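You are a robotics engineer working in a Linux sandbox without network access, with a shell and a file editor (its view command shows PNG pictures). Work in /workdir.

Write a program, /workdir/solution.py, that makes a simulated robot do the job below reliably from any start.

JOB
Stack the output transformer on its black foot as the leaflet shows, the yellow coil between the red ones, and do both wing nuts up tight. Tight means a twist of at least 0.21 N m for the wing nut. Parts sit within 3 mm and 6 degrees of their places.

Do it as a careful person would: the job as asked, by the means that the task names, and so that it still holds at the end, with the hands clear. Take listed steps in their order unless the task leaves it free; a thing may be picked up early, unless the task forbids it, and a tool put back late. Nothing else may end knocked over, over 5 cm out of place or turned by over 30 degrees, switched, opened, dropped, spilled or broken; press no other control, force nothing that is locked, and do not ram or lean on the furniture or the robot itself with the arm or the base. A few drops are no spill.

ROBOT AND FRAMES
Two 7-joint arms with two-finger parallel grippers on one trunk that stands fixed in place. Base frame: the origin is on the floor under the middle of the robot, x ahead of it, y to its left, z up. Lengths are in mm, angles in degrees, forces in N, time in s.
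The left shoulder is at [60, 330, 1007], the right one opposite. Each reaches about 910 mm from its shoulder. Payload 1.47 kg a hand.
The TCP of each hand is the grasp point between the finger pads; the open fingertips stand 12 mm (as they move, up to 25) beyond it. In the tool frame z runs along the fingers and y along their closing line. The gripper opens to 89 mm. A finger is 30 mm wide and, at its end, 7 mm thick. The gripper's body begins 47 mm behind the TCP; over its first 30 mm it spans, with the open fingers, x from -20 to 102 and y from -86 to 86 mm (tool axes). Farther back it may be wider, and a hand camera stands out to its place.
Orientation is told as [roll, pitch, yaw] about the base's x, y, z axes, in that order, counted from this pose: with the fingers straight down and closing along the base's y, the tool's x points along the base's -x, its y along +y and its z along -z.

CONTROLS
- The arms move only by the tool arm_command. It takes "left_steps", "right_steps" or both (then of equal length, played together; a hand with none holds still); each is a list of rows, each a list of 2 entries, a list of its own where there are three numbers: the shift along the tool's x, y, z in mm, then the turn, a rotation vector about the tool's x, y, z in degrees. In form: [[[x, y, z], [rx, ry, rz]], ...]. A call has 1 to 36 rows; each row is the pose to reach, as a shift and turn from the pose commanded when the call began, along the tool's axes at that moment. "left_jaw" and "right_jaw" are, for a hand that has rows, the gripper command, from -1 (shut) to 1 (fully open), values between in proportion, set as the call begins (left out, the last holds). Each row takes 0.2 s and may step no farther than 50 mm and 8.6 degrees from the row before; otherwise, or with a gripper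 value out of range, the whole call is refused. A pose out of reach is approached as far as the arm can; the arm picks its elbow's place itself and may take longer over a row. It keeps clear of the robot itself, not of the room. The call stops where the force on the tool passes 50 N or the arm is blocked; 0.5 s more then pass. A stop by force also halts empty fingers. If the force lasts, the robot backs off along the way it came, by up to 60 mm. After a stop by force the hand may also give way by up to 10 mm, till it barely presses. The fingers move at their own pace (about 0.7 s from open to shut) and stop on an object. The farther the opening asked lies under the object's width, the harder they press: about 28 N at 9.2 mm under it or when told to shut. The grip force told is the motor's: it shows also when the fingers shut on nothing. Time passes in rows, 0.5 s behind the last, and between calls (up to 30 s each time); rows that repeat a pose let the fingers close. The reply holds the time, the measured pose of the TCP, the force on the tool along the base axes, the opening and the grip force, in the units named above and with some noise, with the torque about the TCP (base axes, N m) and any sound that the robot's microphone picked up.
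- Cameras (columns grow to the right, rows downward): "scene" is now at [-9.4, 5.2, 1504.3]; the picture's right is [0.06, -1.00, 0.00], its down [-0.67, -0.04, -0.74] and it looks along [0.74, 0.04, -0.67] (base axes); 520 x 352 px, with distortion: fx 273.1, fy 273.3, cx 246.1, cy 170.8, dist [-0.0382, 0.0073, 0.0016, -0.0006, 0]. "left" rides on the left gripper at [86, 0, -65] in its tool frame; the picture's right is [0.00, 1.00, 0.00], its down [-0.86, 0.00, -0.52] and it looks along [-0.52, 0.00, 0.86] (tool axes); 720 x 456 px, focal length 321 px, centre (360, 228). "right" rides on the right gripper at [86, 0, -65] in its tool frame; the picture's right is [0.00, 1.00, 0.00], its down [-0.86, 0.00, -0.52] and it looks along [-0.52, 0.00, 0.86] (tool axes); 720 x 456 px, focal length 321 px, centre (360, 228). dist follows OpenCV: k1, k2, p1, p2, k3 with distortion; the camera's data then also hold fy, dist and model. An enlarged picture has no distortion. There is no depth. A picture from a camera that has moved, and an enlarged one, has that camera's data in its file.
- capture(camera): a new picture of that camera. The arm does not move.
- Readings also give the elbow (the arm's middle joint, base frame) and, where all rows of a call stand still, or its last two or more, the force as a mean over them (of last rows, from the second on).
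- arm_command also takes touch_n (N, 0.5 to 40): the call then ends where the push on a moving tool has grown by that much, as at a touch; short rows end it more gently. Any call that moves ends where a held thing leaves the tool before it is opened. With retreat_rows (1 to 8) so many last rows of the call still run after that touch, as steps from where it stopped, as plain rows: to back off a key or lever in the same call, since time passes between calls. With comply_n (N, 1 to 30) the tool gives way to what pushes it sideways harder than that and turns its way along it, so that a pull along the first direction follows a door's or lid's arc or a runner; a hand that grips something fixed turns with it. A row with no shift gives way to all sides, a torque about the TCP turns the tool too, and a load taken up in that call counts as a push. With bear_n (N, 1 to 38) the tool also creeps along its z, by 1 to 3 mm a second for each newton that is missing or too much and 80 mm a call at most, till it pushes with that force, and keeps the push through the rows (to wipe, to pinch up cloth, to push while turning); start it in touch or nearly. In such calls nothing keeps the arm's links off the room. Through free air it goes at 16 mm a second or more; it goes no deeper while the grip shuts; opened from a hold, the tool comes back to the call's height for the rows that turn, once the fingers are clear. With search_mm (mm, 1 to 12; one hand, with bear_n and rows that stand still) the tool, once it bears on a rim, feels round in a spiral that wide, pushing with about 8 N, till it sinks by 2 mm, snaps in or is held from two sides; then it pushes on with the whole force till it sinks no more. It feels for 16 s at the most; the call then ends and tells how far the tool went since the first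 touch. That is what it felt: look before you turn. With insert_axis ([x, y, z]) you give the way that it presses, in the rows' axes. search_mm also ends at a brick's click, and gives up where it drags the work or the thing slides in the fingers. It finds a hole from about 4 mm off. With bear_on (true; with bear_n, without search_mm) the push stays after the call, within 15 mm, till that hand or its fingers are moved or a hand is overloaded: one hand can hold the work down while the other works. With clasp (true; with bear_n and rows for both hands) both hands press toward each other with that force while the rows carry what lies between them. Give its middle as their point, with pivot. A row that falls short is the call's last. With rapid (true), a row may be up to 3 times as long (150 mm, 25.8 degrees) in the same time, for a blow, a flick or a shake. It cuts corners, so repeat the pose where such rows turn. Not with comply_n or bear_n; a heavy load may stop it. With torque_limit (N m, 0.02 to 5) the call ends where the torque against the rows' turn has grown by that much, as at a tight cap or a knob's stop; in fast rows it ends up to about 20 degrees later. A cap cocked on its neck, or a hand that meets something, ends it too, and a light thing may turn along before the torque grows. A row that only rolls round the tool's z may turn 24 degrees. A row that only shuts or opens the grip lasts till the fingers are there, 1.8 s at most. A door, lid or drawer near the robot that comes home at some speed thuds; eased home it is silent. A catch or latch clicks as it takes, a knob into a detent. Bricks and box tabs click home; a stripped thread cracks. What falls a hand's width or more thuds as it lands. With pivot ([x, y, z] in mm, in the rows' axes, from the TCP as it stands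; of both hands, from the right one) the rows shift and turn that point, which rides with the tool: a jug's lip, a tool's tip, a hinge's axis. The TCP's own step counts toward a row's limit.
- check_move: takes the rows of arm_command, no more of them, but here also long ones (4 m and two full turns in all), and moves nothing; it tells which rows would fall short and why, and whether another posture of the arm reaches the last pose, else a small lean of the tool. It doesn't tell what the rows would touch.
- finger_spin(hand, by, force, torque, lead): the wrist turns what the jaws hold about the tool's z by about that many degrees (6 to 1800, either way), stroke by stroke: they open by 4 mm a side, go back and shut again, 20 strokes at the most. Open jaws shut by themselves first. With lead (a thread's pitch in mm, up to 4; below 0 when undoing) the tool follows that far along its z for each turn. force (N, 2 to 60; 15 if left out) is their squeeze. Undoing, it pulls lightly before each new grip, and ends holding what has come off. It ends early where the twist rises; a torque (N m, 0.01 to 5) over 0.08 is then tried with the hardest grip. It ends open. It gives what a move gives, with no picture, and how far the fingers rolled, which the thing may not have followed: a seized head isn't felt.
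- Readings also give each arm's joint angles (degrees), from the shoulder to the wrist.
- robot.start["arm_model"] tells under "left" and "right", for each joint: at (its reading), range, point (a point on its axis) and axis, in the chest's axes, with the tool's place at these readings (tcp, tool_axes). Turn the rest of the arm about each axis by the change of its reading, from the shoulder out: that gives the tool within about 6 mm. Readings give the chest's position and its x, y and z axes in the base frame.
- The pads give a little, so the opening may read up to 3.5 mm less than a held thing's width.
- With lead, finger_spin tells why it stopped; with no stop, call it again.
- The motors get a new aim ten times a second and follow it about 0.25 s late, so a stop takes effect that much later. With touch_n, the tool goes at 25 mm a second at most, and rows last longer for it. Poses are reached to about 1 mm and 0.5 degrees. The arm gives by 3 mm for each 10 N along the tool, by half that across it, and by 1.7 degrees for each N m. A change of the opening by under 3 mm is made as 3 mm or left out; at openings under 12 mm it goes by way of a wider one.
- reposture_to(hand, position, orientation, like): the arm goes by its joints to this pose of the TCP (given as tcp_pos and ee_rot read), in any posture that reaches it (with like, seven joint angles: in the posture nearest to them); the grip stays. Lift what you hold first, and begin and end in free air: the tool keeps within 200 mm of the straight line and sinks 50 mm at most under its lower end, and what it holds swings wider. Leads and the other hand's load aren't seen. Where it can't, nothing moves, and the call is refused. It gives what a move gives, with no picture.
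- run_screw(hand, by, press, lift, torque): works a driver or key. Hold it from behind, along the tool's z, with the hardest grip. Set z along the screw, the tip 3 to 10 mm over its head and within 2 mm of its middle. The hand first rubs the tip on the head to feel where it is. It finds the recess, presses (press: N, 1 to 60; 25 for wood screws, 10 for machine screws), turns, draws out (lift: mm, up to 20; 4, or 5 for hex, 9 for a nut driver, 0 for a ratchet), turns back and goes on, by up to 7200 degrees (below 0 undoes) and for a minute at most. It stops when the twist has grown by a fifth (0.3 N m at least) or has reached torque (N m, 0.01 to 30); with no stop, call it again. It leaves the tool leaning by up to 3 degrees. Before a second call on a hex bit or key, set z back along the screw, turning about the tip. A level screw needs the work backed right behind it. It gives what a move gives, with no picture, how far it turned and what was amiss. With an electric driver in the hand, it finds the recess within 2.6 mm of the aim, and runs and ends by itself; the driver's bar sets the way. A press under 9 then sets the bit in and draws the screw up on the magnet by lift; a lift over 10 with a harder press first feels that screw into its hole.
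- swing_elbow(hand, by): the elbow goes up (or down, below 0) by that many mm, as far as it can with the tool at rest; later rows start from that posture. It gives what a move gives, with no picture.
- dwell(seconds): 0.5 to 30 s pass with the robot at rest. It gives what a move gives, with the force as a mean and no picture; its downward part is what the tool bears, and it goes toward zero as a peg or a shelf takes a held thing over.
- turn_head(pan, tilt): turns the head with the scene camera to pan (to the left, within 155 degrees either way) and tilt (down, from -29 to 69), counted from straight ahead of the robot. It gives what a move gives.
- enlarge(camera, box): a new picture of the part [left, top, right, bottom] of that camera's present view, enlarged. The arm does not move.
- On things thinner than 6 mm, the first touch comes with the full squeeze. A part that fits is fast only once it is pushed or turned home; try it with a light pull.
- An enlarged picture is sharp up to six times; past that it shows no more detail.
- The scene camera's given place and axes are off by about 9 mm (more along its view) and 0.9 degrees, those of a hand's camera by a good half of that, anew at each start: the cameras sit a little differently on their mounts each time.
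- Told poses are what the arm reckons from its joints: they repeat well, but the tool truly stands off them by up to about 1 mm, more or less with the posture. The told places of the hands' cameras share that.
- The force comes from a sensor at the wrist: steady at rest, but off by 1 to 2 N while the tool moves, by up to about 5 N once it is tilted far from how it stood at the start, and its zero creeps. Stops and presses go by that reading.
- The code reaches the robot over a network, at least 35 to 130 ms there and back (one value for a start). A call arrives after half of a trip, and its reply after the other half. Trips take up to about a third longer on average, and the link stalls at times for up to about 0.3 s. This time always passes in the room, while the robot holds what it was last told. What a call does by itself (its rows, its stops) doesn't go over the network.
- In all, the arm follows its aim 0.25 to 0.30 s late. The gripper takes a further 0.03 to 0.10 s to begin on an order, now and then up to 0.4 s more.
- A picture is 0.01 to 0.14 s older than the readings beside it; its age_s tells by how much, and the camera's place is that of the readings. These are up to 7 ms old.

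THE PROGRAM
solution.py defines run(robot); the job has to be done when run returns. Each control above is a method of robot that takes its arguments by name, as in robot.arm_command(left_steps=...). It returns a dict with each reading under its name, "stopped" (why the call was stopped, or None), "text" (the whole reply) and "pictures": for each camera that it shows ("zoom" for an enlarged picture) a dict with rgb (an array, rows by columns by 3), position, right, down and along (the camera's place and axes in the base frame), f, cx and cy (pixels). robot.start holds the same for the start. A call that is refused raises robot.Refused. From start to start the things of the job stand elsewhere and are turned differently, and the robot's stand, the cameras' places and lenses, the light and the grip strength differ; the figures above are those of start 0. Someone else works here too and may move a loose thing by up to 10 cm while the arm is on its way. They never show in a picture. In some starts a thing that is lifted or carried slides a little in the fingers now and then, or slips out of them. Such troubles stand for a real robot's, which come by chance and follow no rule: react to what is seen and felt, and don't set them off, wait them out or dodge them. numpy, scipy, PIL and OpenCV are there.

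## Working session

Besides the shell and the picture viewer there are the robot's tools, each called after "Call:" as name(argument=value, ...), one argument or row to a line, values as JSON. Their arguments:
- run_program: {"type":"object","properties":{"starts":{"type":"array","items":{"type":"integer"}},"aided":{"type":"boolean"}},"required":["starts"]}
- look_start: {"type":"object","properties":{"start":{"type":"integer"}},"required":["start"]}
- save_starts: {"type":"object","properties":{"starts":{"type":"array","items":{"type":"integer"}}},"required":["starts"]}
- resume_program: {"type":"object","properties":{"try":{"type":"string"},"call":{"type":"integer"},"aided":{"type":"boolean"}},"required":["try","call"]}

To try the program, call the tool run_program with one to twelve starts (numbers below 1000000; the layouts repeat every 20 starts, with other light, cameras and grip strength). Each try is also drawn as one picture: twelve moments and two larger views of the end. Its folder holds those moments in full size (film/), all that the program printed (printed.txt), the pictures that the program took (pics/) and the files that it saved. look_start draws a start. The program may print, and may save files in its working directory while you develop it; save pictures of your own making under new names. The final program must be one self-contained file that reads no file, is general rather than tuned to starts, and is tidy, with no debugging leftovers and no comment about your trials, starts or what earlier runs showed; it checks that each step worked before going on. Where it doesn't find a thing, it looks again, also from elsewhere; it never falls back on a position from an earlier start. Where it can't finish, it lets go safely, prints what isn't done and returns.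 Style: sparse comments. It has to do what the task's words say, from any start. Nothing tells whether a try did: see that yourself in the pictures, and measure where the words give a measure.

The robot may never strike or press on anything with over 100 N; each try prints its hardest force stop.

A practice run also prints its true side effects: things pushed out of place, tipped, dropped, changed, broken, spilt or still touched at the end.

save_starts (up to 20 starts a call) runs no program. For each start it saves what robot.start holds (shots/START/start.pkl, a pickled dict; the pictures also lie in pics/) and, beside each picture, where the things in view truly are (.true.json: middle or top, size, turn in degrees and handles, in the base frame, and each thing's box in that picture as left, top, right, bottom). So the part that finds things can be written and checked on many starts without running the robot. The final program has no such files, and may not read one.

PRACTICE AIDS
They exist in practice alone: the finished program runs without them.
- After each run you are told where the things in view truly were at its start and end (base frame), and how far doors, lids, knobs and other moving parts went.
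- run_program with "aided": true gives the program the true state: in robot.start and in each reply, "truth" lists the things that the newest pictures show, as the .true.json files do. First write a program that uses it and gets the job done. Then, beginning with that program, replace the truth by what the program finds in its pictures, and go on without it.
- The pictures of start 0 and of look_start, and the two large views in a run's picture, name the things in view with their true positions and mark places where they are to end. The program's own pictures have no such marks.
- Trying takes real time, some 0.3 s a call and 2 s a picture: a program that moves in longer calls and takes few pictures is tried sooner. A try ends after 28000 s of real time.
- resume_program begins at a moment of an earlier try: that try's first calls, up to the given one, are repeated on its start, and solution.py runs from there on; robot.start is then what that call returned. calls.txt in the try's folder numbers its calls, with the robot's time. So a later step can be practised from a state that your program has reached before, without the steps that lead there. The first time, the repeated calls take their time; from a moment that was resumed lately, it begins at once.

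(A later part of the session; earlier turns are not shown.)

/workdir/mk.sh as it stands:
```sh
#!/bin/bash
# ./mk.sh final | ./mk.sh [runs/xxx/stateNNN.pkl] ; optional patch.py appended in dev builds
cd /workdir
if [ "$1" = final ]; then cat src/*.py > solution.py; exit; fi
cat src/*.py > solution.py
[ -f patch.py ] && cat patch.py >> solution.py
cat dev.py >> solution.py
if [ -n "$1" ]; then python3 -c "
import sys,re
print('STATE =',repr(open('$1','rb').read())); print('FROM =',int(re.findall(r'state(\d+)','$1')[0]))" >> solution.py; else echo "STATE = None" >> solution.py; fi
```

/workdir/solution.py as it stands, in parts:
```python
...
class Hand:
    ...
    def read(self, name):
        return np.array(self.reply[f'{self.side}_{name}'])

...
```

```bash
cd /workdir && cat src/1_geo.py src/2_parts.py; cat dev.py; cat sm.py
```

```text
"""Stacks the output transformer on its foot and does both wing nuts up."""
from copy import copy
from itertools import product

import cv2
import numpy as np
from numpy.linalg import inv, norm
from scipy.spatial.transform import Rotation

UP = np.array([0.0, 0.0, 1.0])


class Trouble(Exception):
    """A step did not work out."""


class Stuck(Exception):
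    """The job can't be finished."""


# ---------------------------------------------------------------- poses

def turn(v):
    return Rotation.from_rotvec(v, degrees=True).as_matrix()


def turn_of(T):
    return Rotation.from_matrix(T[:3, :3]).as_rotvec(degrees=True)


def pose(p=(0, 0, 0), R=np.eye(3)):
    T = np.eye(4)
    T[:3, :3], T[:3, 3] = R, p
    return T


def step(x=0.0, y=0.0, z=0.0, rx=0.0, ry=0.0, rz=0.0):
    return pose((x, y, z), turn([rx, ry, rz]))


def step_of(T):
    return np.r_[T[:3, 3], turn_of(T)]


def framed(p, axes):
    return pose(p, Rotation.from_matrix(np.transpose(axes)).as_matrix())


def apply(T, P):
    return np.asarray(P) @ T[:3, :3].T + T[:3, 3]


def unit(v):
    return v / norm(v, axis=-1, keepdims=True)


def yaw_of(T):
    return np.degrees(np.arctan2(-T[0, 1], T[1, 1]))


def tilt_of(T):
    return np.degrees(np.arccos(np.clip(T[2, 2], -1, 1)))


def level(T):
    return step(*T[:3, 3], rz=yaw_of(T))


def wrap(angle, period=360):
    return (angle + period / 2) % period - period / 2


def facing(T, yaw, symmetry):
    """Of the level poses that look alike, the one whose yaw is nearest to this."""
    return step(*T[:3, 3], rz=yaw + wrap(yaw_of(T) - yaw, symmetry))


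def spread(span, pitch):
    n = int(round(span / pitch))
    return np.arange(-n, n + 1) * pitch


def lattice(x=0, y=0, z=0, rx=0, ry=0, rz=0):
    d = np.stack(np.meshgrid(x, y, z, rx, ry, rz, indexing='ij'), -1).reshape(-1, 6)
    T = np.tile(np.eye(4), (len(d), 1, 1))
    T[:, :3, 3], T[:, :3, :3] = d[:, :3], turn(d[:, 3:])
    return T


# ---------------------------------------------------------------- shapes

class Shape:
    """Points along a thing's edges, and the boxes and rods that it fills."""

    def __init__(self):
        self.marks = np.zeros((0, 7))
        self.boxes, self.rods = [], []

    def line(self, a, b, n, radius=0.0):
        a, b = np.array(a, float), np.array(b, float)
        rows = [np.r_[a + t * (b - a), unit(b - a), radius] for t in (np.arange(n) + 0.5) / n]
        self.marks = np.vstack([self.marks, rows])

    def ring(self, x, y, z, r, n):
        a = (np.arange(n) + 0.5) * 2 * np.pi / n
        rows = [[x + r * c, y + r * s, z, -s, c, 0, 0] for c, s in zip(np.cos(a), np.sin(a))]
        self.marks = np.vstack([self.marks, rows])

    def rect(self, x, a, b, z, na, nb, cut=1.0):
        for k in (-1, 1):
            self.line((x - a + cut, k * b, z), (x + a - cut, k * b, z), na)
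            self.line((x + k * a, cut - b, z), (x + k * a, b - cut, z), nb)

    def posts(self, x, a, b, z0, z1, n):
        for i in (-1, 1):
            for k in (-1, 1):
                self.line((x + i * a, k * b, z0), (x + i * a, k * b, z1), n)

    def flanks(self, x, r, z0, z1, n):
        for k in (-1, 1):
            self.line((x, 0, z0), (x, 0, z1), n, k * r)

    def box(self, a, b):
        self.boxes.append((np.minimum(a, b), np.maximum(a, b)))

    def rod(self, x, y, r, z0, z1):
        self.rods.append((x, y, r, z0, z1))


class Body:
    """A shape at a pose."""

    def __init__(self, shape, T):
        self.shape, self.T = shape, T

    def outline(self, eye):
        """Edge points and their directions in the body's frame, as seen from eye."""
        P, D, radius = np.split(self.shape.marks, (3, 6), axis=1)
        return P + radius * unit(np.cross(D, P - apply(inv(self.T), eye)) + 1e-9), D

    @property
    def points(self):
        return apply(self.T, self.shape.marks[:, :3])

    @property
    def bottom(self):
        return (np.array(self.shape.boxes) * self.T[2, :3]).min(1).sum(1).min() + self.T[2, 3]

    def contains(self, P, grow):
        Q, boxes = apply(inv(self.T), P)[:, None], np.reshape(self.shape.boxes, (-1, 2, 3))
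        return ((Q > boxes[:, 0] - grow) & (Q < boxes[:, 1] + grow)).all(2).any()

    def hides(self, eye, P, grow):
        o = apply(inv(self.T), eye)
        d = apply(inv(self.T), P) - o
        d[abs(d) < 1e-9] = 1e-9
        out = np.zeros(len(P), bool)
        for lo, hi in self.shape.boxes:
            a, b = (lo - grow - o) / d, (hi + grow - o) / d
            out |= np.maximum(np.minimum(a, b).max(1), 0) < np.minimum(np.maximum(a, b).min(1), 1)
        for x, y, r, z0, z1 in self.shape.rods:
            e, dd = o[:2] - (x, y), (d[:, :2] ** 2).sum(1)
            mid = -d[:, :2] @ e / dd
            half = np.sqrt(np.maximum(mid ** 2 - (e @ e - (r + grow) ** 2) / dd, 0))
            a, b = (z0 - grow - o[2]) / d[:, 2], (z1 + grow - o[2]) / d[:, 2]
            enter = np.maximum(np.maximum(mid - half, np.minimum(a, b)), 0)
            out |= enter < np.minimum(np.minimum(mid + half, np.maximum(a, b)), 1)
        return out


# ---------------------------------------------------------------- the parts
# Frames: origin at the bottom's middle, x along the foot's length, z up. Sizes in mm.

STUD_X, STUD_TOP, POCKET_Z = 54.0, 103.0, 4.0
BOARD_HALF, BOARD_THICK = np.array([400.0, 140.0]), 12.0


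def foot_shape():
    s = Shape()
    s.rect(0, 42.0, 16.1, 10.7, 16, 6, 2)
    s.rect(0, 40.65, 14.75, 10.7, 8, 3, 3)
    for k in (-1, 1):
        s.line((-34, k * 39.85, 3.55), (34, k * 39.85, 3.55), 12)
        s.line((-34, k * 39.85, 0), (34, k * 39.85, 0), 12)
        s.line((-40, k * 16.1, 3.55), (40, k * 16.1, 3.55), 8)
        s.flanks(k * STUD_X, 2.96, 10, STUD_TOP - 20, 20)
        s.ring(k * STUD_X, 0, STUD_TOP + 0.1, 1.98, 12)
        s.rod(k * STUD_X, 0, 2.96, 0, STUD_TOP - 1)
        s.rod(k * STUD_X, 0, 5.5, 0, 7.5)
    s.box((-75, -40, 0), (75, 40, 3.55))
    s.box((-42, -16.1, 0), (42, 16.1, POCKET_Z))
    for k in (-1, 1):
        s.box((-42, k * 14.8, 0), (42, k * 16.1, 10.7))
        s.box((k * 40.7, -16.1, 0), (k * 42, 16.1, 10.7))
    return s


def core_shape():
    s = Shape()
    for x, a, n in ((0, 12.56, 8), (31.75, 6.2, 4), (-31.75, 6.2, 4)):
        s.rect(x, a, 12.41, 50.8, n, 8)
        s.posts(x, a, 12.41, 14.6, 48.8, 6)
        s.box((x - a, -12.41, 0), (x + a, 12.41, 50.8))
    for i in (-1, 1):
        for k in (-1, 1):
            s.line((i * 13.6, k * 12.41, 12.62), (i * 24.5, k * 12.41, 12.62), 3)
    s.rect(0, 37.94, 12.41, 0, 4, 4)
    s.box((-37.94, -12.41, 0), (37.94, 12.41, 12.62))
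    return s


def coil_shape():
    s = Shape()
    s.rect(0, 24.72, 27.02, 12.09, 12, 12, 5.5)
    s.rect(0, 13.23, 13.05, 12.09, 10, 10)
    s.rect(0, 24.72, 27.02, 0, 5, 5, 6)
    s.box((-24.72, -27.02, 0), (24.72, 27.02, 12.09))
    return s


def bar_shape():
    s = Shape()
    s.rect(0, 37.91, 12.32, 12.58, 20, 10)
    s.rect(0, 37.91, 12.32, 0.12, 8, 5)
    s.posts(0, 37.91, 12.32, 1, 11.5, 3)
    s.box((-37.91, -12.32, 0.12), (37.91, 12.32, 12.58))
    return s


def channel_shape():
    s = Shape()
    s.rect(0, 66.76, 16.42, 11.86, 28, 10)
    for k in (-1, 1):
        s.ring(k * STUD_X, 0, 11.86, 3.73, 16)
        s.line((-64.7, k * 16.42, 0), (64.7, k * 16.42, 0), 10)
    s.posts(0, 66.76, 16.42, 1, 11, 3)
    s.box((-66.76, -16.42, 0), (66.76, 16.42, 11.86))
    return s


def strip_shape():
    s = Shape()
    s.rect(0, 66.92, 16.88, 3.6, 28, 10)
    s.rect(0, 66.92, 16.88, 0, 10, 5)
    for k in (-1, 1):
        s.ring(k * STUD_X, 0, 3.6, 3.68, 16)
        for x in (-18, 0, 18):
            s.ring(x, k * 9, 10.39, 2.19, 6)
            s.rod(x, k * 9, 2.19, 3.6, 10.39)
    s.box((-66.92, -16.88, 0), (66.92, 16.88, 3.6))
    return s


def sleeve_shape(outer=8.03, inner=3.5, height=13.94):
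    s = Shape()
    s.ring(0, 0, height, outer, 32)
    s.ring(0, 0, height, inner, 20)
    s.ring(0, 0, 0, outer, 24)
    s.flanks(0, outer, 1, height - 1, 5)
    s.rod(0, 0, outer, 0, height)
    return s


def nut_shape():
    s = sleeve_shape(6.8, 3.3, 8.95)
    wing = [(7.15, 2.48), (11.85, 3.87), (16.42, 10.88), (15.48, 16.84), (11, 17.33), (8.02, 12.77)]
    for e in (-1, 1):
        for y in (-1.25, 1.25):
            for (x0, z0), (x1, z1), n in zip(wing, wing[1:], (2, 3, 3, 2, 4)):
                s.line((e * x0, y, z0), (e * x1, y, z1), n)
        for x0, x1, z0, z1 in ((6, 10, 3.5, 11), (9, 12.5, 4.8, 14), (12, 15.7, 10, 16.3)):
            s.box((e * x0, -1.25, z0), (e * x1, 1.25, z1))
    return s


def tip_z(width):
    """How far the fingertips stand beyond the TCP."""
    return np.sqrt(55 ** 2 - (width / 2 - 8.9) ** 2) - 30.04


def finger_bulk(width):
    s, tip = Shape(), tip_z(width)
    for k in (-1, 1):
        for x, thick, back, front in ((12.5, 7.5, 9, 0), (15.5, 7.5, 45, 3), (9, 14, 45, 7), (16, 26, 90, 38)):
            s.box((-x, k * (width / 2 + 0.7), tip - back), (x, k * (width / 2 + thick), tip - front))
    return s


def gripper_bulk(width):
    """The fingers and, with room to spare, the knuckles, the camera and the wrist."""
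    s, side = finger_bulk(width), 69 + width / 4
    s.box((-24, -side, -130), (29, side, tip_z(width) - 57))
    s.box((29, -50, -130), (107, 50, -55))
    s.box((-58, -58, -330), (58, 58, -73))
    return s


def finger_edges():
    """Outline of the fully open fingers, in the tool's frame."""
    s = Shape()
    for k in (-1, 1):
        s.line((-14.49, k * 44.35, -14), (-14.57, k * 44.35, 7), 10)
        s.line((-11, k * 44.35, 10.55), (10, k * 44.35, 10.63), 12)
        s.line((15.37, k * 47.3, 10.13), (15.37, k * 50.7, 10.13), 8)
        s.line((16.07, k * 51.21, -3), (16.03, k * 51.21, 7), 10)
    return s


class Kind:
    """half: footprint; tint: means and spreads of its colours against the board's (see tints);
    low: where the fingertips end, over its bottom; stand: how high a rest may hold it."""

    def __init__(self, name, shape, half, height, tint, low=1.3, stand=0.0, hole=0.0, symmetry=180):
        self.name, self.shape, self.half, self.height = name, shape, half, height
        self.tint, self.low, self.stand, self.hole, self.symmetry = tint, low, stand, hole, symmetry
        self.width = 2 * half[1]
        self.small = half[0] < 20

    def likeness(self, tints, slack=1.0):
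        mean, sd = np.array(self.tint)
        return np.exp(-(((tints[..., None, :] - mean) / (slack * sd)) ** 2).sum(-1).min(-1) ** 2 / 8)


IRON = ((-0.6, -0.19, -0.24), (0.4, 0.07, 0.08))
BRASS = (((0.4, -0.12, 0.22), (0, 0.06, 0.58), (-0.7, 0.22, 0.9)),
         ((0.18, 0.1, 0.2), (0.3, 0.12, 0.17), (0.5, 0.12, 0.35)))
FOOT = Kind('foot', foot_shape(), (75, 40), 3.55, ((-0.9, -0.17, -0.2), (0.6, 0.07, 0.08)))
CORE = Kind('core', core_shape(), (38, 12.7), 50.8, IRON, low=16)
RED = Kind('red coil', coil_shape(), (24.7, 27), 12.1, ((-1.2, 0.95, -0.08), (0.7, 0.35, 0.3)), hole=10)
YELLOW = Kind('yellow coil', coil_shape(), (24.7, 27), 12.1, ((0, 0.05, 1.3), (0.5, 0.15, 0.4)), hole=10)
BAR = Kind('bar', bar_shape(), (38, 12.7), 12.7, IRON, low=0.5, stand=8)
CHANNEL = Kind('channel', channel_shape(), (66.8, 16.5), 11.9, ((0.2, -0.21, -0.22), (0.4, 0.07, 0.08)),
               low=0.5, stand=5)
COLLAR = Kind('collar', sleeve_shape(), (8, 8), 13.94, ((0.42, -0.15, -0.17), (0.25, 0.07, 0.08)),
              low=2, symmetry=30)
STRIP = Kind('strip', strip_shape(), (66.9, 17), 3.6, ((-0.55, 0.18, 0.02), (0.45, 0.09, 0.11)),
             low=-5, stand=8)
NUT = Kind('wing nut', nut_shape(), (13, 6.8), 8.95, BRASS, low=1.5)




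# ---- DEV TAIL
import pickle, time, os, io, traceback
np.set_printoptions(precision=2, suppress=True, linewidth=220)
LOG = open('log.txt', 'w'); CALLS = [0]; NOW = [0]; PICS = []; QUIET = [0]
def log(*a): print(CALLS[0], '%.0fs' % NOW[0], *a, file=LOG, flush=True)
def ps(T): return '[%.1f %.1f %.1f y%.1f t%.1f]' % (*T[:3, 3], yaw_of(T), min(tilt_of(T), 180 - tilt_of(T)))
def kname(b): return b.kind.name if hasattr(b, 'kind') else '-'
class Spy:
    def __init__(s, r): s.r = r; s.start = r.start; s.Refused = r.Refused
    def __getattr__(s, n):
        if n in ('r',) or n.startswith('__'): raise AttributeError(n)
        def f(**k):
            try: r = getattr(s.r, n)(**k)
            except s.Refused as e: log('TROUBLE in call REFUSED', n, e); raise
            CALLS[0] += 1; NOW[0] = r.get('time_s', NOW[0])
            if n == 'check_move': log('   check', r['text'][:160])
            if n in ('arm_command', 'reposture_to'):
                side = k.get('hand') or ('left' if 'left_steps' in k else 'right')
                o = {a: (np.round(b, 2).tolist() if not isinstance(b, str) else b) for a, b in k.items() if not a.endswith('steps') and a not in ('hand', 'position', 'orientation', 'like')}
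                x = [l for l in r['text'].split('\n') if not l.startswith(('left', 'right', 'chest', 'head', 'time_s'))]
                log('   >', side[0], len(k.get(side + '_steps', [])), o or '', r[side + '_tcp_pos'], r[side + '_ee_rot'], 'F', r[side + '_contact_force'], 'Tz', r[side + '_ft_torque'][2], 'w', r[side + '_gripper_width'], ' '.join(x)[:230])
            return r
        return f
def keep(v, b, q, others):
    if v.f > 330:
        if not hasattr(v, 'n'): v.n = getattr(v, 'call', CALLS[0]); cv2.imwrite('z%03d.png' % v.n, v.rgb[..., ::-1]); PICS.append((v.n, dict(told=v.told, f=v.f, centre=v.centre, lens=v.lens.T, w=getattr(v, 'w', 89)), []))
        if v.n in [p[0] for p in PICS]: PICS[[p[0] for p in PICS].index(v.n)][2].append((kname(b), b.T.copy(), q, [(kname(o), o.T.copy()) for o in others if o is not b]))
_shoot = Hand.shoot
def shoot(self, box=None):
    v = _shoot(self, box); v.call, v.w = CALLS[0], self.width; return v
Hand.shoot = shoot
_refine = refine
def refine(sights, priors, others=(), reaches=(2, 1.2, 0.7, 0.5)):
    q = _refine(sights, priors, others, reaches); v, b = sights[0]
    if v.f > 330 and not QUIET[0]:
        for w, c in sights:
            if c is b: keep(w, b, q, others)
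        log('     fit', kname(b), ps(b.T), '%.2f' % q, 'z%03d' % v.n)
    return q
_lying = fit_lying
def fit_lying(views, kind, middle, others, **k):
    QUIET[0] = 1; F = _lying(views, kind, middle, others, **k); QUIET[0] = 0
    for v in views: keep(v, Part(kind, F[0][1]), F[0][0], others)
    log('     lying', kind.name, middle.round(), ' '.join('%.2f' % q + ps(T) for q, T in [F[0]] + [f for f in F if apart(kind, f[1], F[0][1]) > 4][:1]), [v.call for v in views])
    return F
SINGLE = {'K' + k.name: k for k in LOOSE + (FOOT,)}; SINGLE.update({'P%d' % i: p for i, p in enumerate(LEAFLET)}); SINGLE.update({'S' + k.name: k.shape for k in LOOSE + (FOOT,)})
CLS = dict(Lens=Lens, Part=Part, Body=Body, View=View, Hand=Hand, Shape=Shape); SINGLE.update(CLS)
class Pk(pickle.Pickler):
    def persistent_id(s, o): return 'robot' if isinstance(o, Spy) else next((k for k, v in SINGLE.items() if v is o), None)
class Un(pickle.Unpickler):
    def persistent_load(s, k): return SINGLE[k]
def save_state(self):
    for h in self.hands:
        for v, _ in h.finger_sights: v.blurred = {}
    st = {k: v for k, v in self.__dict__.items() if k != 'mishaps'}; rs = [h.reply for h in self.hands]
    for h in self.hands: h.reply = {k: v for k, v in h.reply.items() if k != 'pictures'}
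    with open('state%03d.pkl' % CALLS[0], 'wb') as f: Pk(f).dump(st)
def wrapm(name):
    f = getattr(Job, name)
    def g(self, *a, **k):
        if name in ('build', 'do_up'): save_state(self)
        if name == 'build': log('BUILD', len(self.stack) - 1, a[0].kind.name, '' if len(self.stack) > 1 else ' '.join(p.kind.name[:3] + '%.2f' % p.share for p in self.loose))
        if name == 'do_up': log('BUILD 11 up')
        if name == 'pinch': log('  pinch', ps(a[2]), np.array(a[3:]))
        if name == 'put_down': log('  NOTE PUT'); log('  put', ps(a[2]), ps(a[2] @ a[1].held))
        try: r = f(self, *a, **k)
        except Trouble as t:
            if not hasattr(t, 'told'): t.told = 1; log('TROUBLE in', name, t)
            raise
        if name == 'plan': log('  plan', r and (r[0].side, r[1:]))
        if name == 'inspect': log('  NOTE', 'I(%s)' % (r and '%.2f,%.0f' % (r.share - 1, tilt_of(r.T))))
        if name == 'feel_board': log('  felt %.1f' % r)
        if name == 'sight_held': log('  held', step_of(inv(pose(R=DOWN)) @ a[1].held))
        if name == 'tighten': log('  NOTE', 'T' if r else 't')
        if name == 'run_down': log('  NOTE R')
        if name == 'confirm': log('  seat off', step_of(inv(self.seat(a[2])) @ a[1].T))
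        return r
    setattr(Job, name, g)
for n in 'build plan take insert confirm sight_held tighten run_down find recover pinch put_down rearrange inspect feel_board do_up sight_nut take_bearings release'.split(): wrapm(n)
_run = run; _init = Job.__init__
def run(robot):
    robot = Spy(robot)
    if STATE:
        SINGLE['robot'] = robot; st = Un(io.BytesIO(STATE)).load(); CALLS[0] = FROM; del SINGLE['robot']
        def init(self, r): self.__dict__.update(st); self.mishaps = (Trouble, r.Refused)
        Job.__init__ = init
    try: _run(robot)
    except Exception: log(traceback.format_exc()); print(traceback.format_exc()[-500:])
    pickle.dump(PICS, open('fits.pkl', 'wb'))
import sys,glob,re
for d in sorted(glob.glob('runs/'+sys.argv[1]+'*')):
    L=open(d+'/log.txt').read().split('\n'); o=[]
    for l in L:
        w=l.split()
        if 'BUILD' in l: o.append('|'+w[3]+w[4][:3]+'@'+w[0]+(' '+' '.join(w[5:]) if w[3]=='0' else ''))
        elif 'TROUBLE' in l and ' in build' not in l: o.append('T@'+w[0]+':'+' '.join(w[5:])[:60])
        elif 'search_mm' in l: o.append('SEARCH@'+w[0])
        elif 'touch_n' in l and "'touch_n': 5" in l: o.append('v')
        elif ' NOTE ' in l: o.append(' '.join(w[3:]))
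        elif 'Error' in l: o.append(l[:100])
    print(d[5:],re.sub(r'T@\d+:dropped on purpose ','',' '.join(o)).replace('lies where it cannot be gripped','NOGRIP').replace('I(None)','I-').replace(' v',''),L[-2].split()[1] if len(L)>1 and len(L[-2].split())>1 else '')
```

```bash
cd /workdir && cat src/3_see.py
```

```text
# ---------------------------------------------------------------- fitting shapes to pictures

FIRM = 0.15
LENS_PRIOR = (np.eye(4), [5, 5, 8, 0.5, 0.5, 0.5])
MOUNT = framed((86, 0, -65), [(0, 1, 0), (-0.856, 0, -0.517), (-0.517, 0, 0.856)])


class Lens:
    """T corrects the told place of a hand's camera; tan is how it shows the board."""

    def __init__(self):
        self.T, self.tan = np.eye(4), None


class View:
    """A picture from a hand's camera."""

    def __init__(self, picture, lens, width=None):
        self.rgb, self.lens = picture['rgb'], lens
        self.f, self.centre = picture['f'], np.array([picture['cx'], picture['cy']])
        self.size = np.array(self.rgb.shape[1::-1])
        self.told = framed(picture['position'], [picture[k] for k in ('right', 'down', 'along')])
        self.tool = self.told @ inv(MOUNT)
        self.fingers = [] if width is None else [Body(finger_bulk(width), self.tool)]
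        self.blurred = {}

    @property
    def camera(self):
        return self.told @ self.lens.T

    def project(self, P):
        Q = apply(inv(self.camera), P)
        return self.centre + self.f * Q[..., :2] / np.maximum(Q[..., 2:], 1), Q[..., 2]

    def sample(self, uv, blur):
        blur = min((0.8, 1.6, 3.2, 6.4), key=lambda b: abs(np.log(b / blur)))
        if blur not in self.blurred:
            self.blurred[blur] = np.sqrt(cv2.GaussianBlur(self.rgb.astype('f4'), (0, 0), blur) + 4)
        rows = (uv - 0.5).astype('f4').reshape(-1, uv.shape[-2], 2)
        out = [cv2.remap(self.blurred[blur], rows[i:i + 30000], None, cv2.INTER_LINEAR,
                         borderMode=cv2.BORDER_REPLICATE) for i in range(0, len(rows), 30000)]
        return np.concatenate(out).reshape(*uv.shape[:-1], 3)

    def hidden(self):
        """The pixels that the fingers may cover."""
        mask = np.zeros(self.rgb.shape[:2], 'u1')
        for body in self.fingers:
            for lo, hi in body.shape.boxes:
                uv = self.project(apply(body.T, list(product(*zip(lo, hi)))))[0]
                cv2.fillConvexPoly(mask, cv2.convexHull(np.clip(uv, -9999, 9999).astype('i4')), 1)
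        return mask > 0

    def visible(self, body, others):
        eye = self.camera[:3, 3]
        P, D = body.outline(eye)
        W = apply(body.T, P)
        uv, depth = self.project(W)
        ok = (depth > 15) & (uv > 4).all(1) & (uv < self.size - 4).all(1)
        ok &= norm(np.cross(D @ body.T[:3, :3].T, unit(W - eye)), axis=1) > 0.2
        ok &= ~body.hides(eye, W, -0.2)
        for other in self.fingers + list(others):
            if other is not body:
                ok &= ~other.hides(eye, W, 0.4)
        return P[ok], D[ok]

    def edges(self, body, others, reach):
        """Each visible point, the plane of sight through the edge found near it, and its pixel size."""
        P, D = self.visible(body, others)
        if len(P) == 0:
            return P, D, np.zeros(0), np.zeros(0)
        uv, depth = self.project(apply(body.T, P))
        t = unit(self.project(apply(body.T, P + 0.1 * D))[0] - uv)
        n, scale = t[:, ::-1] * (1, -1), self.f / depth
        pitch = np.maximum(reach * scale / 10, 0.4)
        across = (np.arange(-12, 13) * pitch[:, None])[:, None, :, None] * n[:, None, None]
        along = (np.linspace(-1, 1, 5) * np.maximum(0.35 * scale, 1.5)[:, None])[:, :, None, None]
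        blur = max(np.median(pitch), 0.8)
        profile = self.sample(uv[:, None, None] + across + along * t[:, None, None], blur).mean(1)
        g = norm(profile[:, 2:] - profile[:, :-2], axis=2) / (2 * pitch[:, None]) * max(blur, 1.2)
        peak = (g[:, 1:-1] >= g[:, :-2]) & (g[:, 1:-1] > g[:, 2:])
        worth = np.sqrt(g[:, 1:-1]) * peak * np.exp(-0.5 * (np.arange(-10, 11) / 7) ** 2)
        i, j = np.arange(len(P)), worth.argmax(1) + 1
        a, b, c = g[i, j - 1], g[i, j], g[i, j + 1]
        off = (j - 11 + 0.5 * (a - c) / np.minimum(a - 2 * b + c, -1e-6)) * pitch
        ray = np.c_[(uv + off[:, None] * n - self.centre) / self.f, np.ones(len(P))]
        planes = unit(np.cross(ray, np.c_[t, np.zeros(len(P))]))
        return P, planes, 1 / scale, b * (worth.max(1) > 0)

    def contrast(self, body, others, steps, blur_mm):
        """Summed edge strength along the outline, for each step away from the body's pose."""
        P, D = self.visible(body, others)
        if len(P) < 6:
            return np.zeros(len(steps))
        keep = slice(None, None, len(P) // 120 + 1)
        T = body.T @ steps
        W, D = (np.einsum('aij,nj->ani', T[:, :3, :3], v[keep]) for v in (P, D))
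        uv, depth = self.project(W + T[:, None, :3, 3])
        blur = max(blur_mm * self.f / np.median(depth), 0.8)
        n = unit(self.project(W + T[:, None, :3, 3] + 0.1 * D)[0] - uv + 1e-9)[..., ::-1] * (blur, -blur)
        g = norm(self.sample(uv + n, blur) - self.sample(uv - n, blur), axis=-1)
        return (g / (g + 0.7)).mean(1) * len(P)


def snap(views, body, others, steps, blur_mm):
    body.T = body.T @ steps[sum(v.contrast(body, others, steps, blur_mm) for v in views).argmax()]


def refine(sights, priors, others=(), reaches=(2, 1.2, 0.7, 0.5)):
    """Moves the bodies (or lenses) in priors, {body: (pose, spread)}, till the outlines of the
    (view, body) sights lie on the pictures' edges. Gives the share of points that then do."""
    slot = {body: slice(6 * i, 6 * i + 6) for i, body in enumerate(priors)}
    stiffness = np.concatenate([1 / np.square(sd, dtype=float) for _, sd in priors.values()])
    for reach in reaches:
        found = [view.edges(body, others, reach) for view, body in sights]
        for _ in range(3):
            H = np.diag(stiffness)
            b = stiffness * np.concatenate([step_of(inv(T) @ k.T) for k, (T, _) in priors.items()])
            hits = 0
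            for (view, body), (P, planes, pixel, strength) in zip(sights, found):
                M = inv(view.camera) @ body.T
                Q, own = apply(M, P), planes @ M[:3, :3]
                miss = (Q * planes).sum(1)
                J = np.zeros((len(P), len(b)))
                if body in slot:
                    J[:, slot[body]] = np.c_[own, np.radians(np.cross(P, own))]
                if view.lens in slot:
                    J[:, slot[view.lens]] = -np.c_[planes, np.radians(np.cross(Q, planes))]
                firm = np.clip((strength - 0.05) / FIRM, 0, 1)
                soft = np.maximum(reach / 3, 0.7 * pixel)
                weight = firm / (1 + (miss / soft) ** 2) ** 2 / (0.2 + pixel) ** 2
                H, b = H + J.T @ (J * weight[:, None]), b + J.T @ (weight * miss)
                hits += firm[abs(miss) < np.maximum(0.22, 0.6 * pixel)].sum()
            move = -np.linalg.solve(H, b)
            for body in priors:
                body.T = body.T @ step(*move[slot[body]])
    return hits / max(sum(len(f[0]) for f in found), 20)


def calibrate(views, fingers):
    """Finds how the camera sits on its mount from close-ups of the open fingers."""
    lens = views[0].lens
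    lens.T = np.eye(4)
    shifts = lattice(spread(15, 1.5), spread(15, 1.5), spread(24, 1.5))
    steps = MOUNT @ inv(shifts) @ inv(MOUNT)
    lens.T = shifts[sum(v.contrast(fingers, (), steps, 1.0) for v in views).argmax()]
    prior = {lens: LENS_PRIOR}
    return refine([(v, fingers) for v in views], prior, reaches=(3, 2, 1.2, 0.7, 0.5))


# ---------------------------------------------------------------- finding things

def tints(rgb):
    """Logarithms of green, of red over green and of green over blue."""
    r, g, b = np.moveaxis(np.log(cv2.GaussianBlur(rgb.astype('f4'), (0, 0), 0.6) + 3), -1, 0)
    return np.dstack([g, r - g, g - b])


def against_board(view):
    """Tints less those of the tan board as this camera last showed it; None if it never did."""
    t = tints(view.rgb)
    tan = (t[..., 0] > 4.2) & (abs(t[..., 1] - 0.2) < 0.15) & (abs(t[..., 2] - 0.28) < 0.16)
    tan = cv2.erode((tan & (t[..., 1] + t[..., 2] > 0.26)).astype('u1'), np.ones((5, 5)))
    count, label, stats, _ = cv2.connectedComponentsWithStats(tan)
    if count > 1 and stats[1:, -1].max() > 0.02 * tan.size:
        view.lens.tan = np.median(t[label == 1 + stats[1:, -1].argmax()], axis=0)
    return None if view.lens.tan is None else t - view.lens.tan


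def find_board(picture):
    """How much of the board the head camera sees, and its rough pose; its size tells its height."""
    t = tints(picture['rgb'])
    K = np.array([[picture['f'], 0, picture['cx']], [0, picture['fy'], picture['cy']], [0, 0, 1]])
    eye, axes = np.array(picture['position']), np.array([picture[k] for k in ('right', 'down', 'along')])
    found = []
    for tan in product((0.12, 0.17, 0.22, 0.27, 0.32), (0.18, 0.23, 0.28, 0.33, 0.38)):
        mask = (t[..., 0] > 3.9) & (abs(t[..., 1:] - tan) < 0.1).all(-1)
        mask = cv2.morphologyEx(mask.astype('u1'), cv2.MORPH_OPEN, np.ones((3, 3)))
        for blob in cv2.findContours(mask, cv2.RETR_EXTERNAL, cv2.CHAIN_APPROX_NONE)[0]:
            if cv2.contourArea(blob) < 800:
                continue
            flat = cv2.undistortPoints(blob + 0.5, K, np.array(picture['dist'], float))[:, 0]
            rays = np.c_[flat, np.ones(len(flat))] @ axes
            ground = (1000 * rays[:, :2] / np.maximum(-rays[:, 2:], 0.05)).astype('f4')
            middle, (a, b), angle = cv2.minAreaRect(ground)
            scales = np.array([2, 2.05]) * BOARD_HALF / (max(a, b), min(a, b))
            place, fill = eye + scales.min() * np.r_[middle, -1000], cv2.contourArea(ground) / (a * b)
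            whole = scales.min() / scales.max()
            if fill > 0.7 and whole > 0.6 and norm(place[:2]) < 1000 and 500 < place[2] < 1100:
                found.append((fill + whole, whole, *place, (angle + 90 * (b > a)) % 180))
    if not found:
        return 0.0, None
    _, whole, x, y, z, yaw = np.median(sorted(found)[len(found) // 2:], axis=0)
    return whole, step(x, y, z, rz=yaw)


def fit_board(view, rough):
    """The board's pose from its long edges in a hand's picture."""
    t = against_board(view)
    if t is None:
        return None
    s = Shape()
    s.rect(0, *BOARD_HALF, 0, 100, 20, 4)
    board, view = Body(s, rough), copy(view)
    warmth = np.clip(1 - abs(t[..., 1] + t[..., 2]) / 0.44, 0, 1) * (t[..., 0] > -0.7)
    view.rgb, view.blurred = np.dstack([200 + 300 * warmth] * 3), {}
    snap([view], board, (), lattice(0, spread(48, 4), spread(60, 4), rz=spread(4, 1)), 3.0)
    snap([view], board, (), lattice(spread(90, 2)), 2.0)
    share = refine([(view, board)], {board: (rough, [50, 50, 50, 0.01, 0.01, 5])}, reaches=(10, 6, 3, 2))
    return level(board.T) if share > 0.4 else None


def spot(view, kind, board, most=5):
    """Rough poses where the picture shows a kind's colour in the shape of its footprint."""
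    t = against_board(view)
    if t is None:
        return []
    likeness = kind.likeness(t) * ~view.hidden()
    cell = 1.0 if kind.small else 2.0
    grid = np.meshgrid(spread(BOARD_HALF[0] + 130, cell), spread(BOARD_HALF[1] + 130, cell))
    P = apply(board, np.dstack([*grid, np.full(grid[0].shape, kind.stand + kind.height)]))
    plan = cv2.remap(likeness.astype('f4'), (view.project(P)[0] - 0.5).astype('f4'), None, cv2.INTER_LINEAR)
    a, b = kind.half
    x, y = np.meshgrid(*[spread(np.hypot(a, b) + 10, cell)] * 2)
    yaws = [0] if kind is COLLAR else np.arange(0, 180, 30 if kind.small else 7.5)
    scores = []
    for yaw in np.radians(yaws):
        u, v = abs(x * np.cos(yaw) + y * np.sin(yaw)), abs(y * np.cos(yaw) - x * np.sin(yaw))
        out = np.maximum(u - a, v - b)
        hole = np.maximum(u, v) < kind.hole
        inside, around = (out < -1) & ~hole, (out > 3) & (out < 10) | hole
        scores.append(cv2.filter2D(plan, -1, (inside / inside.sum() - around / around.sum()).astype('f4')))
    score, which = np.max(scores, 0), np.argmax(scores, 0)
    score[(abs(grid[0]) > BOARD_HALF[0]) | (abs(grid[1]) > BOARD_HALF[1])] *= 0.5
    found = []
    while len(found) < most and score.max() > 0.18:
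        i = np.unravel_index(score.argmax(), score.shape)
        found.append((score[i], step(*P[i] - UP * kind.height, rz=yaw_of(board) + yaws[which[i]])))
        score[norm(P - P[i], axis=-1) < max(min(a, b) * 1.5, a, 18)] = 0
    return found


def colour_match(views, kind, T, others):
    """How well what shows inside the outline of a part at this pose has the part's colour."""
    body, samples = Body(kind.shape, T), []
    for view in views:
        t, eye = against_board(view), view.camera[:3, 3]
        uv = np.mgrid[4:view.size[0]:8, 4:view.size[1]:8].reshape(2, -1).T
        rays = unit(np.c_[(uv - view.centre) / view.f, np.ones(len(uv))]) @ view.camera[:3, :3].T
        inside = body.hides(eye, eye + 1000 * rays, -0.5)
        for other in view.fingers + others:
            inside &= ~other.hides(eye, eye + norm(body.points - eye, axis=1).min() * rays, 0)
        samples += list(kind.likeness(t[uv[inside, 1], uv[inside, 0]], 1.5))
    return np.mean(samples or [0])


def fit_standing(view, kind, body, others, span, rise):
    """Fits an upright thing that stands within span (sideways) and rise (in height) of its pose."""
    start = body.T = level(body.T)
    ray = inv(body.T)[:3, :3] @ (body.T[:3, 3] - view.camera[:3, 3])
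    along_sight = [step(*ray * z / ray[2]) for z in spread(rise, 3)]
    pitch = max(span / 6, 0.7) if kind.small else max(span / 6, 1.2)
    turns = 0 if kind is COLLAR else spread(90, 7.5) if kind is NUT else spread(min(span, 9), 1.5)
    if kind.hole and span > 8:
        turns = np.r_[turns, turns + 90]
    steps = lattice(spread(span, pitch), spread(span, pitch), rz=turns)
    snap([view], body, others, np.concatenate([s @ steps for s in along_sight]), 0.7 * pitch)
    sd = [span, span, max(rise, 0.3 if kind.small else 1), 0.05, 0.05, 0.01 if kind is COLLAR else 10]
    prior = step(*body.T[:2, 3], start[2, 3], rz=yaw_of(body.T))
    return refine([(view, body)], {body: (prior, sd)}, others, (1.5 * pitch, 1.5, 1, 0.7, 0.5))


def fit_held(view, kind, body, others):
    """Fits a part between the pads, where it may have slid or swung."""
    start = body.T
    span, pitch = (8, 1.0) if kind.small else (12, 1.5)
    swing = spread(21, 3) if kind.small else spread(16, 2)
    pivot = step(z=kind.height / 2)
    steps = pivot @ lattice(spread(span, pitch), 0, spread(span, pitch), ry=swing) @ inv(pivot)
    best, share = start, 0
    for wide in (False, True):
        body.T = start
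        if wide:
            snap([view], body, others, steps, 0.7 * pitch)
        sd = [3, 0.3, 3, 0.4, 3, 1] if wide else [0.7, 0.3, 0.3, 0.4, 0.3, 1]
        sd[5] *= 0.01 if kind is COLLAR else 1
        got = refine([(view, body)], {body: (body.T, sd)}, others, (1.5, 1, 0.7, 0.5))
        if got > share + 0.06 * wide:
            best, share = body.T, got
    body.T = best
    return share


def attitudes(kind):
    """Turns that cover the ways in which a fallen part may lie."""
    yaws = np.arange(0, 360, 15 if kind.small else 6 if kind.half[0] < 50 else 4)
    pitches = [0] if kind is COLLAR else spread(30, 15) if kind.small else spread(10, 10)
    angles = list(product(np.arange(0, 106, 15), pitches, yaws))
    return Rotation.from_euler('xyz', angles, degrees=True).as_matrix()


def apart(kind, A, B):
    """How far the middles and the axes of a part at two poses lie from each other."""
    a, b = (apply(T, (0, 0, kind.height / 2)) for T in (A, B))
    lengthwise = norm(np.cross(A[:3, 0], B[:3, 0])) * kind.half[0] * (kind is not COLLAR)
    return max(norm(a - b), lengthwise, norm(A[:3, 2] - B[:3, 2]) * max(kind.half[1], 12))


def guesses(view, kind, middle, span, most=12):
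    """The distinct poses that fit best when the outline, in each attitude, slides over a level plane."""
    cell = 0.8 if kind.small else 1.6
    eye, n = view.camera[:3, 3], int(span / cell)
    axis = spread(span + 1.5 * np.hypot(kind.half[0], kind.height), cell)
    x, y = np.meshgrid(axis, axis)
    uv, depth = view.project(middle + np.dstack([x, y, 0 * x]))
    plan = view.sample(uv, cell * view.f / np.median(depth) / 2)
    gx, gy = (cv2.GaussianBlur(cv2.Sobel(plan, -1, *d), (0, 0), 0.7) / 2 for d in ((1, 0), (0, 1)))
    g = np.array([norm(gx * np.sin(a) - gy * np.cos(a), axis=-1) for a in np.arange(12) * np.pi / 12])
    g = np.maximum(g - 0.8 * np.roll(g, 6, 0), 0)
    windows = np.lib.stride_tricks.sliding_window_view(g / (g + 0.7), (2 * n + 1,) * 2, (1, 2))
    found, picked = [], []
    for R in attitudes(kind):
        body = Body(kind.shape, pose(middle, R) @ step(z=-kind.height / 2))
        P, D = view.visible(body, ())
        if len(P) < 15:
            continue
        a, b = (apply(body.T, Q) - eye for Q in (P, P + D))
        a, b = (eye[:2] + Q[:, :2] * (middle[2] - eye[2]) / Q[:, 2:] for Q in (a, b))
        way = np.round(np.arctan2(*(b - a).T[::-1]) * 12 / np.pi).astype(int) % 12
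        u, v = np.clip(np.round((a - middle[:2] - axis[0]) / cell).astype(int) - n, 0, windows.shape[1] - 1).T
        score = windows[way, v, u].mean(0)
        j, i = np.unravel_index(score.argmax(), score.shape)
        found.append((score.max() * len(P) ** 0.25, step((i - n) * cell, (j - n) * cell) @ body.T))
    for _, T in sorted(found, key=lambda f: -f[0]):
        if len(picked) < most and all(apart(kind, T, S) > 4 * cell for S in picked):
            picked.append(T)
    return picked


def fit_lying(views, kind, middle, others, span=30, rise=21):
    """Shares and poses, in any attitude, that several views give for a part near middle."""
    found = []
    for view in views:
        for T in guesses(view, kind, middle, span):
            body = Body(kind.shape, T)
            ray = inv(T)[:3, :3] @ (T[:3, 3] - view.camera[:3, 3])
            along = np.array([step(*ray * z / (T[2, :3] @ ray)) for z in spread(rise, 1.5)])
            snap(views, body, others, along, 1.0 if kind.small else 1.8)
            prior = {body: (body.T, [5, 5, 5, 15, 15, 0.01 if kind is COLLAR else 15])}
            share = refine([(v, body) for v in views], prior, others, (3, 2.5, 2, 1.5, 1, 0.7, 0.5))
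            shown = sum(len(v.visible(body, others)[0]) for v in views)
            whole = sum((~body.hides(v.camera[:3, 3], body.points, -0.2)).sum() for v in views)
            found.append((share * min(1.6 * shown / whole, 1), body.T))
    return sorted(found, key=lambda f: -f[0])
```

```bash
cd /workdir && ls patch.py 2>/dev/null; ./mk.sh && python3 -c "import ast;ast.parse(open('solution.py').read())" && tail -2 solution.py
```

```text
    pickle.dump(PICS, open('fits.pkl', 'wb'))
STATE = None
```

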